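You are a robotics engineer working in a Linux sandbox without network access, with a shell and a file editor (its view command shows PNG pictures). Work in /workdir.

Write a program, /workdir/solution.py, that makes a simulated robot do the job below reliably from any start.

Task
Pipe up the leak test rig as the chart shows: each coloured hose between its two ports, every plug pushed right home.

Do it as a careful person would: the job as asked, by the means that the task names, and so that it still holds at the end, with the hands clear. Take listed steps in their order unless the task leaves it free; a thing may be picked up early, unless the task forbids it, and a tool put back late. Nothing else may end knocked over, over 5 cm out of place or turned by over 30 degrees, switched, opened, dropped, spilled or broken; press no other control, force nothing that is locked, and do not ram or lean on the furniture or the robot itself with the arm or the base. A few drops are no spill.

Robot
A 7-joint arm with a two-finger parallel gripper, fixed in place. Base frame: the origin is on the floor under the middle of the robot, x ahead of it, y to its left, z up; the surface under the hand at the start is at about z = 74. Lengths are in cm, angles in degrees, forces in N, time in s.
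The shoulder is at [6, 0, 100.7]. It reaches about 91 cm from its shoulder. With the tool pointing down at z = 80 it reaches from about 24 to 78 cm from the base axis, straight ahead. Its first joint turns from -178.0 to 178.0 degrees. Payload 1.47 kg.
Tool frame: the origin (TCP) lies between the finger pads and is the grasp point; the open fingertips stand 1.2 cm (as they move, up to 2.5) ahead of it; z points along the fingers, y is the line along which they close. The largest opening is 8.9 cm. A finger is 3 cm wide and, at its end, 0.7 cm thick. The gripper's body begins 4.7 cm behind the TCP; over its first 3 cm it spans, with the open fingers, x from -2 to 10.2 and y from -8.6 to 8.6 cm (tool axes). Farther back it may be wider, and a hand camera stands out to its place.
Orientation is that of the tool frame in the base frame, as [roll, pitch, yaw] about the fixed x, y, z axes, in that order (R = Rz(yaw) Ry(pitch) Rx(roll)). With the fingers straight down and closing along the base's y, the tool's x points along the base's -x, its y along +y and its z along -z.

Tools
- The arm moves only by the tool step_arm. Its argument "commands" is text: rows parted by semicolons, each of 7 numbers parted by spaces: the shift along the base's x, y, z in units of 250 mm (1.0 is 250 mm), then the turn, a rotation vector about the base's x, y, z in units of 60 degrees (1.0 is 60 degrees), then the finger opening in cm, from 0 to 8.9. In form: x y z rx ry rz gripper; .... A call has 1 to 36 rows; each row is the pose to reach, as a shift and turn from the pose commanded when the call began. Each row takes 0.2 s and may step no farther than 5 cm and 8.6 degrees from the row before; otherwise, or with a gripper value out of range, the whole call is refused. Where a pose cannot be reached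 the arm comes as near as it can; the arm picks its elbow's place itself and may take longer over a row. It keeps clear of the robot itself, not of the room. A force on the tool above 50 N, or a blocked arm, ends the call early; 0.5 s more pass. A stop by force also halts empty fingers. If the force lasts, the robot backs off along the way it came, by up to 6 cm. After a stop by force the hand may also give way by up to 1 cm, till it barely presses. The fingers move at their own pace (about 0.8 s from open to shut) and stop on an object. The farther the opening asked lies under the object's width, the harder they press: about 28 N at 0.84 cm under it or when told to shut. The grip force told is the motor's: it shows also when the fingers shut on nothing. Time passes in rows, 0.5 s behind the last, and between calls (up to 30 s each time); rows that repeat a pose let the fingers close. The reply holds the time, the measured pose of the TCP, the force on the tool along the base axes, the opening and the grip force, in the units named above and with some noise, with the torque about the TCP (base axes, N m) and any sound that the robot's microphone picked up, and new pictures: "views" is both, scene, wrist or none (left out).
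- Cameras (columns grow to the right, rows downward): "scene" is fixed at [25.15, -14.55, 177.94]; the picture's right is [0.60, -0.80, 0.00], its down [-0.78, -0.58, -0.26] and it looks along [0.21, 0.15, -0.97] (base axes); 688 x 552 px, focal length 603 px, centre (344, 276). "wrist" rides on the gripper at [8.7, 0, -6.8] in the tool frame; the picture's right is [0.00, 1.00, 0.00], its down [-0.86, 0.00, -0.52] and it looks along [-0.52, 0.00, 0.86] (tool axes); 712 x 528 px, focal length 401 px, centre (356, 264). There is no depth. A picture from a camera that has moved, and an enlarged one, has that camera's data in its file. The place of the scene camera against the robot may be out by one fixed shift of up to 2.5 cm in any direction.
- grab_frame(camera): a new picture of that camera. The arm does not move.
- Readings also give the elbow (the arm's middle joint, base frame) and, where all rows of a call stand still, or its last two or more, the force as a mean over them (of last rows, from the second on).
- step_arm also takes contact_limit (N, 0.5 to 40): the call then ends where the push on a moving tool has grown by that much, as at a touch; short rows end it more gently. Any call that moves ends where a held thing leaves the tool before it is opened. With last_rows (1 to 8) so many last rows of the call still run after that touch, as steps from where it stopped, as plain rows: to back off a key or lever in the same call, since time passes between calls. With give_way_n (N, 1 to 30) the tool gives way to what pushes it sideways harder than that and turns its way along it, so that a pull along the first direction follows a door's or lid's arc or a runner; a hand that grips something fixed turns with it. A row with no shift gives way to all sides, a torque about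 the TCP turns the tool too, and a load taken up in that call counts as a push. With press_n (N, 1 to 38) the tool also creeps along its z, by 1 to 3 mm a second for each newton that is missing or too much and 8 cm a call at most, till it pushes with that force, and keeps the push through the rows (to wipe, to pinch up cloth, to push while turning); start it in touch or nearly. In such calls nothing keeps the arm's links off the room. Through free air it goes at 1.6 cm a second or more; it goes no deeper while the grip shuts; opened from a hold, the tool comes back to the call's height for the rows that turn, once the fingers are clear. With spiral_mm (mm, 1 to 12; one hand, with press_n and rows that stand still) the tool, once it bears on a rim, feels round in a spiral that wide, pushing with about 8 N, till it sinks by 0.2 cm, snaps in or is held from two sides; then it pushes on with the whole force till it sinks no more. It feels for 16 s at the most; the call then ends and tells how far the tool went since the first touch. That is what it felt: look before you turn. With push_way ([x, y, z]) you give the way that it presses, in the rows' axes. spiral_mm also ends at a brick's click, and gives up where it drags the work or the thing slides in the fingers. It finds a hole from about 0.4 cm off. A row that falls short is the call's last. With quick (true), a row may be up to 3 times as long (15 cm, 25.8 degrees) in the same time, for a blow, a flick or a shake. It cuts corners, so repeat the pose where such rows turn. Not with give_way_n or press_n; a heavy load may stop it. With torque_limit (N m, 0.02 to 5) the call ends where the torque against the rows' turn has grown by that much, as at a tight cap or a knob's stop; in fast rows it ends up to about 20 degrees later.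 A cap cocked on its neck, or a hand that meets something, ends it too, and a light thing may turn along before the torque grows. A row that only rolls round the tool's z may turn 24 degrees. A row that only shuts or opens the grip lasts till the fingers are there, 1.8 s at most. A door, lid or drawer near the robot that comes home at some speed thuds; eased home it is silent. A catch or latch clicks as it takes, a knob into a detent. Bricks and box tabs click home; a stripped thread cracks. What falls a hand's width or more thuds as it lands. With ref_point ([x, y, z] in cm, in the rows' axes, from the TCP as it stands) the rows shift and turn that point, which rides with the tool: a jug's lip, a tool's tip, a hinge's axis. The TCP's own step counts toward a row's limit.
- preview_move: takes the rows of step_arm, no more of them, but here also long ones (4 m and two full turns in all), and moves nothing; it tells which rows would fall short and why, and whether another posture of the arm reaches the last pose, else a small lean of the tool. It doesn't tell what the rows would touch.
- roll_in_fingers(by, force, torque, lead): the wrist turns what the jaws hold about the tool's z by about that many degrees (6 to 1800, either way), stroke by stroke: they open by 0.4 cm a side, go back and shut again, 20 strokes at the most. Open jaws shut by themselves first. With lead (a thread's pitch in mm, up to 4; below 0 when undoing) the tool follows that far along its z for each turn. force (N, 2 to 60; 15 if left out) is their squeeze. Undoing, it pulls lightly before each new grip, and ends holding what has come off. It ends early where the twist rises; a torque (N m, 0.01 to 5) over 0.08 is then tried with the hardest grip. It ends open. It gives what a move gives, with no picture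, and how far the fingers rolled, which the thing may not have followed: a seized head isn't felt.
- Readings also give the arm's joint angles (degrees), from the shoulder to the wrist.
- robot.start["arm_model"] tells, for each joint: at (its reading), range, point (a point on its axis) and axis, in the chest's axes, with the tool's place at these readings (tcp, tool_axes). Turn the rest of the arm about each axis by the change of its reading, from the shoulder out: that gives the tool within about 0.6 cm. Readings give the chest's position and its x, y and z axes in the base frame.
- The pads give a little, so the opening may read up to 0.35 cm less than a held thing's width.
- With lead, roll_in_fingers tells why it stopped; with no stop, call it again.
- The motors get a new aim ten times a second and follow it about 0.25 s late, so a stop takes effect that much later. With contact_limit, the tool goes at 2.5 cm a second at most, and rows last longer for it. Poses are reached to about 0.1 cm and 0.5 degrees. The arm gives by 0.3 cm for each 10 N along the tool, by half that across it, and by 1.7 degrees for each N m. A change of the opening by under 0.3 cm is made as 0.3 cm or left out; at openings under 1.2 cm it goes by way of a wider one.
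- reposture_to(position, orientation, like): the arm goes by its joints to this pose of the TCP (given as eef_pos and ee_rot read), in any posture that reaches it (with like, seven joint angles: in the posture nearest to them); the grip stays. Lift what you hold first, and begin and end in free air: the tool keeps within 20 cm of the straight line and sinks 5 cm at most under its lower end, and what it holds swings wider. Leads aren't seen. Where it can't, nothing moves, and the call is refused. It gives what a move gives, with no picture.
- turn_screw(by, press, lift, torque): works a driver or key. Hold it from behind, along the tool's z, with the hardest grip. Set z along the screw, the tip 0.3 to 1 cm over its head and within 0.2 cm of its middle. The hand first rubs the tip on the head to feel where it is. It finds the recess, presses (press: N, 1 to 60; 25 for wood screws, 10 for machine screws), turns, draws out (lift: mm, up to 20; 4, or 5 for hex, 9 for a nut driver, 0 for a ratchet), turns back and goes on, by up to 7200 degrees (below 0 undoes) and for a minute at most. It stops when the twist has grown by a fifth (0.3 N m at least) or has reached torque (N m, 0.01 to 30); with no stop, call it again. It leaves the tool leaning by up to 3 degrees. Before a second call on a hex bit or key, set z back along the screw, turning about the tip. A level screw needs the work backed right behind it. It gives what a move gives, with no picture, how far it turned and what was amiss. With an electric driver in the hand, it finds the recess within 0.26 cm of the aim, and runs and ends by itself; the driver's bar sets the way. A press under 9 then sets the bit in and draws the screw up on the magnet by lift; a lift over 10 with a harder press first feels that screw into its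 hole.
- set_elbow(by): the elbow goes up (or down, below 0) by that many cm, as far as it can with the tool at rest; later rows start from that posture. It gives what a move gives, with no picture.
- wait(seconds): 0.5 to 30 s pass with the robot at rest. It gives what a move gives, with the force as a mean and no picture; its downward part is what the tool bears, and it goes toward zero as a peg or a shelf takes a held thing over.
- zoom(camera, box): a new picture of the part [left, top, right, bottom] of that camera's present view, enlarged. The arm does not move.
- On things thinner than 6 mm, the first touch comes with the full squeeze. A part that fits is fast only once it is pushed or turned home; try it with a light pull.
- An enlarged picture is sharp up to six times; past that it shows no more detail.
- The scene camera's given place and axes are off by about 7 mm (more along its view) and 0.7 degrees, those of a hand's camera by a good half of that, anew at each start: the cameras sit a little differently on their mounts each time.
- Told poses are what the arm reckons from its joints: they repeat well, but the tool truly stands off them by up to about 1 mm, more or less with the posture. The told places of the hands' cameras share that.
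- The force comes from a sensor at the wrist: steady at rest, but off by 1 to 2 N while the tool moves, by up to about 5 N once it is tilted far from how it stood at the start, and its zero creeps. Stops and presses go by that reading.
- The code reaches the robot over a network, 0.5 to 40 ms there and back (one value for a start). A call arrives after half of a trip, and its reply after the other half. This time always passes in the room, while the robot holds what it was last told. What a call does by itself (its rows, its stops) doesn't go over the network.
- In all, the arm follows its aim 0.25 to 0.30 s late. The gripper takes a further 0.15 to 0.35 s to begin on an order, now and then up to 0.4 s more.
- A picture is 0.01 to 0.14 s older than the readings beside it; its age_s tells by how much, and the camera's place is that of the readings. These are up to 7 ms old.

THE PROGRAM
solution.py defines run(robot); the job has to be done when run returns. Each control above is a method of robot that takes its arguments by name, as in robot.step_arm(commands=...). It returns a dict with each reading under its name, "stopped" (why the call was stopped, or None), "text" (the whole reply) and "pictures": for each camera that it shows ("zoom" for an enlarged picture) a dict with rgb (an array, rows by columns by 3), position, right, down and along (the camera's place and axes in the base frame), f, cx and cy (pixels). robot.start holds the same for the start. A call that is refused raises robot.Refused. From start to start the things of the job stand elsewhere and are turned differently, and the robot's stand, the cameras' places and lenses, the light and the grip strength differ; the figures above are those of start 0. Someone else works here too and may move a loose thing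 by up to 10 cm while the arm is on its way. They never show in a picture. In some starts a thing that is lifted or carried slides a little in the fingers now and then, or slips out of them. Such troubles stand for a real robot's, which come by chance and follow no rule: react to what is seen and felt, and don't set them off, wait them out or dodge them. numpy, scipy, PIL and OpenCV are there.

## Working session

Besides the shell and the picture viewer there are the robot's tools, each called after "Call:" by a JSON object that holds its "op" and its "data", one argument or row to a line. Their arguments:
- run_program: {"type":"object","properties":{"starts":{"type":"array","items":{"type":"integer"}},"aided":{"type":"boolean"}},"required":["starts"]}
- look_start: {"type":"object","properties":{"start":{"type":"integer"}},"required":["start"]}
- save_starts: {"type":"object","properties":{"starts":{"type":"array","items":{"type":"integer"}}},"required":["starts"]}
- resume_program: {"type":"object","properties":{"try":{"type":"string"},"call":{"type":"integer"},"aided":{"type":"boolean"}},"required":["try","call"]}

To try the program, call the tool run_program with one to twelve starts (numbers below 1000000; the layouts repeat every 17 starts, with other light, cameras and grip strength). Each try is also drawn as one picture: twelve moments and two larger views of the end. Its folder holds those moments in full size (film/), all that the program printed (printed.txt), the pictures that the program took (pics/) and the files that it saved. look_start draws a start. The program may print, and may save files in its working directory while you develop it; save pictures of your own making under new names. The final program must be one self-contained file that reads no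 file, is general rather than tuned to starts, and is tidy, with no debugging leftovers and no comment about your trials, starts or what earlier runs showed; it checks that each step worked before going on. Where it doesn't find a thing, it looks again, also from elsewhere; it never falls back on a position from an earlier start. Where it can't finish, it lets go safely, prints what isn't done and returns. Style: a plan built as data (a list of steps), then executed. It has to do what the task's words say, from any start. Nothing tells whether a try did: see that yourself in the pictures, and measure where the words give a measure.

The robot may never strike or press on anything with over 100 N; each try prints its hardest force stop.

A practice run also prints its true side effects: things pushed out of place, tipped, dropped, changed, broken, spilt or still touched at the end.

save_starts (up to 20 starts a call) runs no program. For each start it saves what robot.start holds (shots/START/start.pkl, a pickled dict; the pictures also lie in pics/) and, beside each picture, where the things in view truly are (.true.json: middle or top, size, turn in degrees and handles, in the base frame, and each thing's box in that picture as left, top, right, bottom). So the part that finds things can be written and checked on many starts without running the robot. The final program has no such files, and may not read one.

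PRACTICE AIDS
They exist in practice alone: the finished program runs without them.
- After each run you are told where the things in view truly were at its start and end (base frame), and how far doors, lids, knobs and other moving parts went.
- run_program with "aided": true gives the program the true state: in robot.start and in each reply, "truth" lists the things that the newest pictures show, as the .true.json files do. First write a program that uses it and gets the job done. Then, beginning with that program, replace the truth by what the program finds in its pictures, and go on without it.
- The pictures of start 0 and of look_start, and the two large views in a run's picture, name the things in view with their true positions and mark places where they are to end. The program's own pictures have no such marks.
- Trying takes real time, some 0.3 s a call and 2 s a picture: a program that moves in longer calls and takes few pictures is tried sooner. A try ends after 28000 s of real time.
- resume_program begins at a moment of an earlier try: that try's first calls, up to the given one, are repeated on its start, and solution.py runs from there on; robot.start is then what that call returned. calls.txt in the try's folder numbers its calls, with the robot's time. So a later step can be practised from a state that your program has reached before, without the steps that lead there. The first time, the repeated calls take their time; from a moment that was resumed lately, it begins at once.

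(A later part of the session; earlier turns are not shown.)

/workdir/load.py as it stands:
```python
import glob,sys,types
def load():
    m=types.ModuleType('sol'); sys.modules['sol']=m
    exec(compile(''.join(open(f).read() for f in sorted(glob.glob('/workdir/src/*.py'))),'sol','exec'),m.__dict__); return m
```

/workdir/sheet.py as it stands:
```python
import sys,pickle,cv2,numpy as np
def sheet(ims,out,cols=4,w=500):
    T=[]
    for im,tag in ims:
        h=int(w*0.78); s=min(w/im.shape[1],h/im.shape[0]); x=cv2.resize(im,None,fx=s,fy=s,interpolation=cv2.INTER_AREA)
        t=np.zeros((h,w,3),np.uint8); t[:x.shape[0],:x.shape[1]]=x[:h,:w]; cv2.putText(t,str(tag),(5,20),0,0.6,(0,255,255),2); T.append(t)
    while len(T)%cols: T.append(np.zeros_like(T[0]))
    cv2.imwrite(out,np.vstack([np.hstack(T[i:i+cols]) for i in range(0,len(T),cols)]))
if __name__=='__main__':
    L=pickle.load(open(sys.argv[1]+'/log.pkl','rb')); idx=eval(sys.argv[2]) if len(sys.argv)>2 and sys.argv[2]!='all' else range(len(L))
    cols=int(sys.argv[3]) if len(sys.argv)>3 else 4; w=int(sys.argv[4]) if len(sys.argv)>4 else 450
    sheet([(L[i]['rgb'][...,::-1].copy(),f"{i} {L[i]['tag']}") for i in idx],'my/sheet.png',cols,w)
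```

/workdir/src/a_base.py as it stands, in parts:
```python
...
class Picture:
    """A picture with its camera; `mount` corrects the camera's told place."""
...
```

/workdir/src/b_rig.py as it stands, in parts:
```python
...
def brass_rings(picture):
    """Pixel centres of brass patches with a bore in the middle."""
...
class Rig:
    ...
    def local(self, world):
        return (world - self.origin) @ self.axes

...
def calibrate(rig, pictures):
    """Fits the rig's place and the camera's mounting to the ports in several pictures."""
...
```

Call:
{"op": "run_program", "data": {
  "starts": [0,2,3,4,8,10,13,14,15],
  "aided": true
}}

```text
start 0: the program ran to its end; ended at 30 s after 22 calls; force stops 0; side effects: none; picture: runs/009_start0/film.png
truly, at the start (base frame, cm): blue air hose middle [39.6, 20.5, 74.5]; blue hose plug middle [30.5, 18.1, 74.7], turned -86.0 degrees; blue hose plug middle [30.8, 13.9, 74.7], turned -86.0 degrees; red air hose middle [41.1, -21.4, 74.3]; red hose plug middle [30.4, -19.5, 74.7], turned -64.0 degrees; red hose plug middle [32.2, -23.2, 74.7], turned -64.0 degrees; yellow air hose middle [44.0, 37.6, 74.3]; yellow hose plug middle [34.8, 43.2, 74.7], turned -110.0 degrees; yellow hose plug middle [33.4, 39.2, 74.7], turned -110.0 degrees; green air hose middle [51.8, 21.7, 74.3]; green hose plug middle [41.1, 22.8, 74.8], turned -85.0 degrees; green hose plug middle [41.5, 18.6, 74.8], turned -85.0 degrees; white air hose middle [43.6, -37.8, 74.3]; white hose plug middle [34.4, -32.3, 74.7], turned -109.0 degrees; white hose plug middle [33.0, -36.3, 74.7], turned -109.0 degrees
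truly, at the end (base frame, cm): blue air hose middle [39.6, 20.5, 74.5]; blue hose plug middle [30.5, 18.1, 74.7], turned -86.0 degrees; red air hose middle [41.1, -21.4, 74.3]; red hose plug middle [30.4, -19.5, 74.7], turned -64.0 degrees; red hose plug middle [32.2, -23.2, 74.7], turned -64.0 degrees; yellow air hose middle [44.0, 37.6, 74.3]; yellow hose plug middle [34.8, 43.2, 74.7], turned -110.0 degrees; yellow hose plug middle [33.4, 39.2, 74.7], turned -110.0 degrees; green air hose middle [51.8, 21.7, 74.3]; green hose plug middle [41.1, 22.8, 74.8], turned -85.0 degrees; green hose plug middle [41.5, 18.6, 74.8], turned -85.0 degrees; white air hose middle [43.6, -37.8, 74.3]; white hose plug middle [34.4, -32.3, 74.7], turned -109.0 degrees; white hose plug middle [33.0, -36.3, 74.7], turned -109.0 degrees; hose chart middle [78.3, -4.2, 87.3], turned -85.0 degrees
rig [55.48 -2.1  74.03] -89.87 [ 0.03 -0.47 -0.15] [-0.02  0.23 -0.08] 14.8
18:32:01 38.621285915374756

start 2: the program ran to its end; ended at 26 s after 22 calls; force stops 0; side effects: none; picture: runs/009_start2/film.png
truly, at the start (base frame, cm): blue air hose middle [31.1, 44.1, 74.4]; blue hose plug middle [28.1, 38.9, 74.7], turned -70.0 degrees; blue hose plug middle [29.5, 34.9, 74.7], turned -70.0 degrees; red air hose middle [57.9, 20.0, 74.3]; red hose plug middle [48.2, 14.7, 74.7], turned -36.0 degrees; red hose plug middle [51.6, 12.2, 74.7], turned -36.0 degrees; yellow air hose middle [16.2, 62.6, 74.5]; yellow hose plug middle [6.9, 57.3, 74.7], turned -50.0 degrees; yellow hose plug middle [8.8, 55.0, 74.7], turned -54.0 degrees; green air hose middle [21.7, 56.7, 74.3]; green hose plug middle [17.2, 46.8, 74.7], turned -15.0 degrees; green hose plug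 middle [21.3, 46.1, 74.7], turned -14.0 degrees; white air hose middle [79.0, 28.9, 74.3]; white hose plug middle [74.2, 19.3, 74.7], turned -16.0 degrees; white hose plug middle [78.2, 18.2, 74.7], turned -16.0 degrees
truly, at the end (base frame, cm): blue air hose middle [31.1, 44.1, 74.4]; blue hose plug middle [28.1, 38.9, 74.7], turned -70.0 degrees; blue hose plug middle [29.5, 34.9, 74.7], turned -70.0 degrees; red air hose middle [57.9, 20.0, 74.3]; red hose plug middle [48.2, 14.7, 74.7], turned -36.0 degrees; red hose plug middle [51.6, 12.2, 74.7], turned -36.0 degrees; white air hose middle [79.0, 28.9, 74.3]; white hose plug middle [74.2, 19.3, 74.7], turned -16.0 degrees; white hose plug middle [78.2, 18.2, 74.7], turned -16.0 degrees; hose chart middle [59.4, 65.7, 87.3], turned -31.0 degrees
rig [54.99 44.8  73.95] -44.84 [0.24 0.26 0.73] [-0.13  0.09  0.15] 14.3
18:31:36 39.999886989593506

start 3: the program crashed; ended at 6 s after 4 calls; force stops 0; side effects: none; picture: runs/009_start3/film.png
truly, at the start (base frame, cm): blue air hose middle [30.0, 63.3, 74.3]; blue hose plug middle [21.2, 57.2, 74.7], turned -44.0 degrees; blue hose plug middle [24.2, 54.2, 74.7], turned -44.0 degrees; red air hose middle [58.9, 25.2, 74.3]; red hose plug middle [51.8, 17.0, 74.7], turned -23.0 degrees; red hose plug middle [55.6, 15.3, 74.7], turned -23.0 degrees; yellow air hose middle [15.0, 61.9, 74.7]; yellow hose plug middle [5.5, 57.6, 74.7], turned -59.0 degrees; yellow hose plug middle [7.7, 54.0, 74.7], turned -59.0 degrees; green air hose middle [21.8, 73.1, 74.3]; green hose plug middle [15.3, 64.6, 74.7], turned -26.0 degrees; green hose plug middle [19.0, 62.7, 74.7], turned -26.0 degrees; white air hose middle [62.5, 10.6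, 74.3]; white hose plug middle [53.3, 4.9, 74.7], turned -47.0 degrees; white hose plug middle [56.2, 1.9, 74.7], turned -47.0 degrees
truly, at the end (base frame, cm): blue air hose middle [30.0, 63.3, 74.3]; blue hose plug middle [21.2, 57.2, 74.7], turned -44.0 degrees; blue hose plug middle [24.2, 54.2, 74.7], turned -44.0 degrees; red air hose middle [58.9, 25.2, 74.3]; red hose plug middle [51.8, 17.0, 74.7], turned -23.0 degrees; red hose plug middle [55.6, 15.3, 74.7], turned -23.0 degrees; yellow air hose middle [15.0, 61.9, 74.7]; yellow hose plug middle [5.5, 57.6, 74.7], turned -59.0 degrees; yellow hose plug middle [7.7, 54.0, 74.7], turned -59.0 degrees; green air hose middle [21.8, 73.1, 74.3]; green hose plug middle [15.3, 64.6, 74.7], turned -26.0 degrees; green hose plug middle [19.0, 62.7, 74.7], turned -26.0 degrees; white air hose middle [62.5, 10.6, 74.3]; white hose plug middle [53.3, 4.9, 74.7], turned -47.0 degrees; white hose plug middle [56.2, 1.9, 74.7], turned -47.0 degrees
Traceback (most recent call last):
  File "solution.py", line 21, in run
    b=rig.right+90; W=rig.world
      ^^^^^^^^^
AttributeError: 'NoneType' object has no attribute 'right'

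start 4: the program ran to its end; ended at 28 s after 22 calls; force stops 0; side effects: none; picture: runs/009_start4/film.png
truly, at the start (base frame, cm): blue air hose middle [27.0, 47.5, 74.3]; blue hose plug middle [16.9, 43.8, 74.7], turned -60.0 degrees; blue hose plug middle [19.0, 40.2, 74.7], turned -60.0 degrees; red air hose middle [70.7, 17.5, 74.6]; red hose plug middle [60.2, 16.3, 74.7], turned -72.0 degrees; red hose plug middle [60.9, 13.1, 74.8], turned -74.0 degrees; yellow air hose middle [12.9, 53.9, 75.2]; yellow hose plug middle [6.4, 45.5, 74.7], turned -22.0 degrees; yellow hose plug middle [10.2, 43.9, 74.8], turned -23.0 degrees; green air hose middle [14.4, 61.8, 74.3]; green hose plug middle [9.9, 52.1, 74.7], turned -14.0 degrees; green hose plug middle [14.0, 51.1, 74.7], turned -14.0 degrees; white air hose middle [65.9, 10.1, 74.3]; white hose plug middle [60.8, 0.6, 74.7], turned -17.0 degrees; white hose plug middle [64.9, -0.6, 74.7], turned -18.0 degrees
truly, at the end (base frame, cm): blue air hose middle [27.0, 47.5, 74.3]; blue hose plug middle [16.9, 43.8, 74.7], turned -60.0 degrees; blue hose plug middle [19.0, 40.2, 74.7], turned -60.0 degrees; red air hose middle [70.7, 17.5, 74.6]; red hose plug middle [60.2, 16.3, 74.7], turned -72.0 degrees; red hose plug middle [60.9, 13.1, 74.8], turned -74.0 degrees; yellow air hose middle [12.9, 53.9, 75.2]; yellow hose plug middle [6.4, 45.5, 74.7], turned -22.0 degrees; yellow hose plug middle [10.2, 43.9, 74.8], turned -23.0 degrees; green air hose middle [14.4, 61.8, 74.3]; green hose plug middle [9.9, 52.1, 74.7], turned -14.0 degrees; green hose plug middle [14.0, 51.1, 74.7], turned -14.0 degrees; white air hose middle [65.9, 10.1, 74.3]; white hose plug middle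 [60.8, 0.6, 74.7], turned -17.0 degrees; white hose plug middle [64.9, -0.6, 74.7], turned -18.0 degrees; hose chart middle [56.4, 56.8, 87.3], turned -47.0 degrees
rig [47.94 37.72 74.04] -44.8 [ 0.26  0.25 -0.22] [ 0.55 -0.52  0.11] 14.0
18:32:27 32.71104335784912

start 8: the program ran to its end; ended at 26 s after 20 calls; force stops 0; side effects: none; picture: runs/009_start8/film.png
truly, at the start (base frame, cm): blue air hose middle [29.8, 65.6, 75.2]; blue hose plug middle [26.0, 60.4, 74.7], turned -40.0 degrees; blue hose plug middle [29.2, 57.6, 74.7], turned -41.0 degrees; red air hose middle [68.2, 30.3, 75.0]; red hose plug middle [60.1, 24.5, 74.9], turned 116.0 degrees; red hose plug middle [61.2, 22.2, 74.7], turned 144.0 degrees; yellow air hose middle [22.5, 72.5, 74.5]; yellow hose plug middle [11.7, 69.8, 74.8], turned -65.0 degrees; yellow hose plug middle [14.5, 65.5, 75.2], turned -63.0 degrees; green air hose middle [18.0, 68.2, 74.5]; green hose plug middle [14.0, 58.7, 74.7], turned -11.0 degrees; green hose plug middle [17.2, 57.3, 74.7], turned -12.0 degrees; white air hose middle [66.7, 23.0, 74.9]; white hose plug middle [66.1, 12.5, 74.8], turned 8.0 degrees; white hose plug middle [69.5, 12.7, 74.8], turned 4.0 degrees; hose chart middle [50.5, 65.2, 87.3], turned -41.0 degrees
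truly, at the end (base frame, cm): blue air hose middle [29.8, 65.6, 75.2]; blue hose plug middle [26.0, 60.4, 74.7], turned -40.0 degrees; blue hose plug middle [29.2, 57.6, 74.7], turned -41.0 degrees; red air hose middle [68.2, 30.3, 75.0]; red hose plug middle [60.1, 24.5, 74.9], turned 116.0 degrees; red hose plug middle [61.2, 22.2, 74.7], turned 144.0 degrees; yellow air hose middle [22.5, 72.5, 74.5]; yellow hose plug middle [11.7, 69.8, 74.8], turned -65.0 degrees; yellow hose plug middle [14.5, 65.5, 75.2], turned -63.0 degrees; green air hose middle [18.0, 68.2, 74.5]; green hose plug middle [14.0, 58.7, 74.7], turned -11.0 degrees; green hose plug middle [17.2, 57.3, 74.7], turned -12.0 degrees; white air hose middle [66.7, 23.0, 74.9]; white hose plug middle [66.1, 12.5, 74.8], turned 8.0 degrees; white hose plug middle [69.5, 12.7, 74.8], turned 4.0 degrees; hose chart middle [50.5, 65.2, 87.3], turned -41.0 degrees
rig [47.85 44.84 73.97] -44.75 [ 0.15 -0.14  0.12] [ 0.41  0.25 -0.37] 14.9
unreach l2
18:31:36 37.47635364532471

start 10: the program ran to its end; ended at 25 s after 18 calls; force stops 0; side effects: none; picture: runs/009_start10/film.png
truly, at the start (base frame, cm): blue air hose middle [20.9, 42.9, 74.8]; blue hose plug middle [14.0, 34.9, 74.7], turned -34.0 degrees; blue hose plug middle [17.5, 32.6, 74.7], turned -34.0 degrees; red air hose middle [43.9, 24.9, 77.8]; red hose plug middle [39.7, 17.1, 74.8], turned -35.0 degrees; red hose plug middle [43.4, 15.0, 74.7], turned -32.0 degrees; yellow air hose middle [6.4, 65.2, 74.3]; yellow hose plug middle [-0.8, 57.2, 74.7], turned -31.0 degrees; yellow hose plug middle [2.8, 55.1, 74.7], turned -31.0 degrees; green air hose middle [19.9, 47.1, 74.3]; green hose plug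 middle [10.2, 42.7, 74.7], turned -55.0 degrees; green hose plug middle [12.5, 39.2, 74.7], turned -55.0 degrees; white air hose middle [79.6, 15.0, 74.3]; white hose plug middle [68.9, 15.7, 74.7], turned -83.0 degrees; white hose plug middle [69.4, 11.5, 74.7], turned -83.0 degrees; hose chart middle [55.3, 60.0, 87.3], turned -52.0 degrees
truly, at the end (base frame, cm): blue air hose middle [20.9, 42.9, 74.8]; blue hose plug middle [14.0, 34.9, 74.7], turned -34.0 degrees; blue hose plug middle [17.5, 32.6, 74.7], turned -34.0 degrees; red air hose middle [43.9, 24.9, 77.8]; red hose plug middle [39.7, 17.1, 74.8], turned -35.0 degrees; red hose plug middle [43.4, 15.0, 74.7], turned -32.0 degrees; yellow air hose middle [6.4, 65.2, 74.3]; yellow hose plug middle [-0.8, 57.2, 74.7], turned -31.0 degrees; yellow hose plug middle [2.8, 55.1, 74.7], turned -31.0 degrees; green air hose middle [19.9, 47.1, 74.3]; green hose plug middle [10.2, 42.7, 74.7], turned -55.0 degrees; green hose plug middle [12.5, 39.2, 74.7], turned -55.0 degrees; white air hose middle [79.6, 15.0, 74.3]; white hose plug middle [68.9, 15.7, 74.7], turned -83.0 degrees; white hose plug middle [69.4, 11.5, 74.7], turned -83.0 degrees; hose chart middle [55.3, 60.0, 87.3], turned -52.0 degrees
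rig [44.27 41.23 73.96] -45.06 [-0.06 -0.07 -0.02] [0.2  0.27 0.08] 15.1
unreach r2
unreach l2
18:31:35 34.739285707473755

start 13: the program ran to its end; ended at 26 s after 20 calls; force stops 0; side effects: none; picture: runs/009_start13/film.png
truly, at the start (base frame, cm): blue air hose middle [28.2, 54.1, 74.3]; blue hose plug middle [19.0, 51.1, 74.7], turned -80.0 degrees; blue hose plug middle [19.8, 47.0, 74.7], turned -80.0 degrees; red air hose middle [67.2, 22.5, 74.5]; red hose plug middle [56.2, 22.0, 74.7], turned -77.0 degrees; red hose plug middle [57.9, 17.4, 74.8], turned -74.0 degrees; yellow air hose middle [17.1, 58.3, 74.7]; yellow hose plug middle [7.7, 53.0, 74.7], turned -47.0 degrees; yellow hose plug middle [10.5, 49.9, 74.7], turned -47.0 degrees; green air hose middle [20.2, 70.3, 74.3]; green hose plug middle [14.7, 61.0, 74.7], turned -19.0 degrees; green hose plug middle [18.7, 59.6, 74.7], turned -19.0 degrees; white air hose middle [58.1, 18.1, 74.3]; white hose plug middle [47.4, 17.0, 74.7], turned -74.0 degrees; white hose plug middle [48.7, 13.0, 74.7], turned -73.0 degrees
truly, at the end (base frame, cm): blue air hose middle [28.2, 54.1, 74.3]; blue hose plug middle [19.0, 51.1, 74.7], turned -80.0 degrees; blue hose plug middle [19.8, 47.0, 74.7], turned -80.0 degrees; red air hose middle [67.2, 22.5, 74.5]; red hose plug middle [56.2, 22.0, 74.7], turned -77.0 degrees; red hose plug middle [57.9, 17.4, 74.8], turned -74.0 degrees; yellow air hose middle [17.1, 58.3, 74.7]; yellow hose plug middle [7.7, 53.0, 74.7], turned -47.0 degrees; yellow hose plug middle [10.5, 49.9, 74.7], turned -47.0 degrees; green air hose middle [20.2, 70.3, 74.3]; green hose plug middle [14.7, 61.0, 74.7], turned -19.0 degrees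; green hose plug middle [18.7, 59.6, 74.7], turned -19.0 degrees; white air hose middle [58.1, 18.1, 74.3]; white hose plug middle [47.4, 17.0, 74.7], turned -74.0 degrees; white hose plug middle [48.7, 13.0, 74.7], turned -73.0 degrees; hose chart middle [60.6, 62.0, 87.3], turned -31.0 degrees
rig [47.84 44.68 73.98] -45.0 [-0.25 -0.03 -0.32] [-0.02 -0.1  -0.1 ] 14.6
unreach l2
18:32:03 33.11028599739075

start 14: the program ran to its end; ended at 28 s after 22 calls; force stops 0; side effects: none; picture: runs/009_start14/film.png
truly, at the start (base frame, cm): blue air hose middle [24.3, 40.8, 74.3]; blue hose plug middle [14.7, 35.8, 74.7], turned -51.0 degrees; blue hose plug middle [17.4, 32.6, 74.7], turned -51.0 degrees; red air hose middle [57.1, 8.1, 74.5]; red hose plug middle [46.5, 7.1, 74.7], turned -75.0 degrees; red hose plug middle [47.5, 3.4, 74.7], turned -75.0 degrees; yellow air hose middle [16.8, 50.2, 74.3]; yellow hose plug middle [6.2, 48.5, 74.7], turned -70.0 degrees; yellow hose plug middle [7.4, 45.2, 74.7], turned -74.0 degrees; green air hose middle [26.9, 48.9, 74.6]; green hose plug middle [16.8, 45.7, 74.7], turned 103.0 degrees; green hose plug middle [18.5, 43.6, 74.9], turned 133.0 degrees; white air hose middle [64.0, 10.2, 74.4]; white hose plug middle [57.1, 2.3, 74.8], turned -29.0 degrees; white hose plug middle [58.9, 0.9, 74.7], turned -41.0 degrees
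truly, at the end (base frame, cm): blue air hose middle [24.3, 40.8, 74.3]; blue hose plug middle [14.7, 35.8, 74.7], turned -51.0 degrees; blue hose plug middle [17.4, 32.6, 74.7], turned -51.0 degrees; red air hose middle [57.1, 8.1, 74.5]; red hose plug middle [46.5, 7.1, 74.7], turned -75.0 degrees; red hose plug middle [47.5, 3.4, 74.7], turned -75.0 degrees; yellow air hose middle [16.8, 50.2, 74.3]; yellow hose plug middle [6.2, 48.5, 74.7], turned -70.0 degrees; yellow hose plug middle [7.4, 45.2, 74.7], turned -74.0 degrees; green air hose middle [26.9, 48.9, 74.6]; green hose plug middle [16.8, 45.7, 74.7], turned 103.0 degrees; green hose plug middle [18.5, 43.6, 74.9], turned 133.0 degrees; white air hose middle [64.0, 10.2, 74.4]; white hose plug middle [57.1, 2.3, 74.8], turned -29.0 degrees; white hose plug middle [58.9, 0.9, 74.7], turned -41.0 degrees; hose chart middle [63.7, 48.6, 87.3], turned -47.0 degrees
rig [51.46 34.19 73.78] -45.41 [ 0.46  0.04 -0.01] [-0.    0.05  0.77] 20.3
unreach r2
unreach l2
18:31:35 40.71634531021118

start 15: the program ran to its end; ended at 26 s after 22 calls; force stops 0; side effects: none; picture: runs/009_start15/film.png
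truly, at the start (base frame, cm): blue air hose middle [30.2, 42.1, 74.3]; blue hose plug middle [26.3, 32.6, 74.7], turned -20.0 degrees; blue hose plug middle [30.2, 31.1, 74.7], turned -20.0 degrees; red air hose middle [76.7, 20.0, 74.4]; red hose plug middle [66.3, 15.8, 74.8], turned -60.0 degrees; red hose plug middle [70.1, 11.8, 74.7], turned -54.0 degrees; yellow air hose middle [25.6, 72.7, 74.3]; yellow hose plug middle [19.5, 63.8, 74.7], turned -23.0 degrees; yellow hose plug middle [23.3, 62.2, 74.7], turned -23.0 degrees; green air hose middle [22.8, 53.8, 74.3]; green hose plug middle [17.0, 44.7, 74.7], turned -20.0 degrees; green hose plug middle [20.9, 43.3, 74.7], turned -20.0 degrees; white air hose middle [66.8, 16.0, 74.3]; white hose plug middle [60.5, 7.2, 74.7], turned -24.0 degrees; white hose plug middle [64.4, 5.6, 74.7], turned -28.0 degrees
truly, at the end (base frame, cm): blue air hose middle [30.2, 42.1, 74.3]; blue hose plug middle [26.3, 32.6, 74.7], turned -20.0 degrees; blue hose plug middle [30.2, 31.1, 74.7], turned -20.0 degrees; red air hose middle [76.7, 20.0, 74.4]; red hose plug middle [66.3, 15.8, 74.8], turned -60.0 degrees; red hose plug middle [70.1, 11.8, 74.7], turned -54.0 degrees; yellow air hose middle [25.6, 72.7, 74.3]; yellow hose plug middle [19.5, 63.8, 74.7], turned -23.0 degrees; yellow hose plug middle [23.3, 62.2, 74.7], turned -23.0 degrees; green air hose middle [22.8, 53.8, 74.3]; green hose plug middle [17.0, 44.7, 74.7], turned -20.0 degrees; green hose plug middle [20.9, 43.3, 74.7], turned -20.0 degrees; white air hose middle [66.8, 16.0, 74.3]; white hose plug middle [60.5, 7.2, 74.7], turned -24.0 degrees; white hose plug middle [64.4, 5.6, 74.7], turned -28.0 degrees; hose chart middle [73.6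, 46.5, 87.3], turned -60.0 degrees
rig [54.93 37.72 73.97] -45.17 [-0.01  0.1  -0.33] [-0.26  0.07 -0.09] 15.0
unreach r2
18:32:02 35.363786458969116
```

```bash
cd /workdir; cat > t2.py <<'EOF'
from load import load; S=load()
import pickle,numpy as np,time,cv2,json,glob
from sheet import sheet
def rd(f):
    d=json.load(open(f[:-4]+'.json')); d['rgb']=cv2.imread(f)[...,::-1].copy(); return d
ims=[]
def mark(d,tag):
    p=S.Picture(d); im=d['rgb'][...,::-1].copy(); rr=S.brass_rings(p)
    for u,v in rr: cv2.circle(im,(int(u),int(v)),12,(255,0,255),1)
    ims.append((im,f'{tag} {len(rr)}'))
for f in sorted(glob.glob('runs/009_start3/pics/*wrist.png'))[1:]: mark(rd(f),'3')
L=pickle.load(open('runs/009_start14/log.pkl','rb'))
for d in L: mark(d,d['tag'])
sheet(ims,'my/sheet.png',4,480)
for s in (0,2,4,8,10,13,14,15):
    L=pickle.load(open(f'runs/009_start{s}/log.pkl','rb')); P=[S.Picture(d) for d in L if d['tag'][0]=='c']
    print(s,[len(S.brass_rings(p)) for p in P],end=' ')
    rig=[r for r in map(S.match_rig,P) if r][0]; rig,m=S.calibrate(rig,P)
    T={(t['name'],tuple(t['centre'])):t for d in L for t in d['truth']}
    for t in T.values():
        if 'chart' in t['name']: print('chart',np.round(rig.local(np.array(t['centre'])),1),round(t['yaw']-rig.right),'base',np.round(rig.local(np.array([6,0,74])),1))
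    print('   ',' '.join(t['name'][0]+str(np.round(rig.local(np.array(t['centre']))[:2]).astype(int)) for t in T.values() if 'plug' in t['name']))
EOF
python3 t2.py
```

```text
0 [9, 9, 6, 6, 10] chart [ 2.2 22.8 13.3] 5 base [ -2.2 -49.5  -0. ]
    b[-20 -25] b[-16 -25] r[ 17 -25] r[ 21 -23] y[-45 -21] y[-41 -22] g[-25 -14] g[-21 -14] w[ 30 -21] w[ 34 -23]
2 [11, 9, 7, 7, 10] chart [-11.6  17.9  13.4] 14 base [ -3.1 -66.3   0.1]
    b[-15 -23] b[-11 -25] r[ 16 -26] r[ 21 -26] y[-43 -25] y[-40 -25] g[-28 -25] g[-25 -23] w[32 -5] w[35 -2]
4 [2, 10, 5, 6, 10] chart [-7.4 19.5 13.3] -2 base [ -3.2 -56.3  -0. ]
    b[-26 -18] b[-22 -19] r[24 -7] r[27 -8] y[-35 -24] y[-31 -22] g[-37 -17] g[-34 -14] w[ 35 -17] w[ 39 -15]
8 [10, 11, 6, 6, 11] chart [-12.4  16.3  13.3] 4 base [  1.8 -61.3   0. ]
    b[-26  -4] b[-22  -4] r[23 -6] r[25 -7] y[-43  -8] y[-38  -9] g[-34 -14] g[-31 -13] w[ 36 -10] w[38 -8]
10 [10, 9, 6, 6, 9] chart [-5.5 21.1 13.3] -7 base [  2.2 -56.2   0. ]
    b[-17 -26] b[-13 -25] r[ 14 -20] r[ 18 -19] y[-43 -21] y[-39 -20] g[-25 -23] g[-21 -24] w[35 -1] w[39 -3]
13 [9, 10, 6, 6, 10] chart [-3.2 21.3 13.3] 14 base [  2.  -61.2   0. ]
    b[-25 -16] b[-21 -18] r[ 22 -10] r[ 26 -12] y[-34 -22] y[-30 -23] g[-35 -12] g[-31 -10] w[ 19 -20] w[ 23 -22]
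14 [0, 10, 3, 4, 10] chart [-1.7 18.8 13.5] -2 base [ -7.6 -56.4   0.2]
    b[-27 -25] b[-23 -25] r[ 16 -23] r[ 19 -24] y[-42 -22] y[-39 -24] g[-33 -17] g[-30 -17] w[ 27 -18] w[ 29 -18]
15 [10, 10, 6, 6, 10] chart [ 6.9 19.4 13.3] -15 base [ -7.7 -61.3   0. ]
    b[-17 -24] b[-13 -22] r[24 -7] r[29 -8] y[-43  -7] y[-40  -5] g[-32 -22] g[-28 -20] w[ 26 -18] w[ 29 -16]
```

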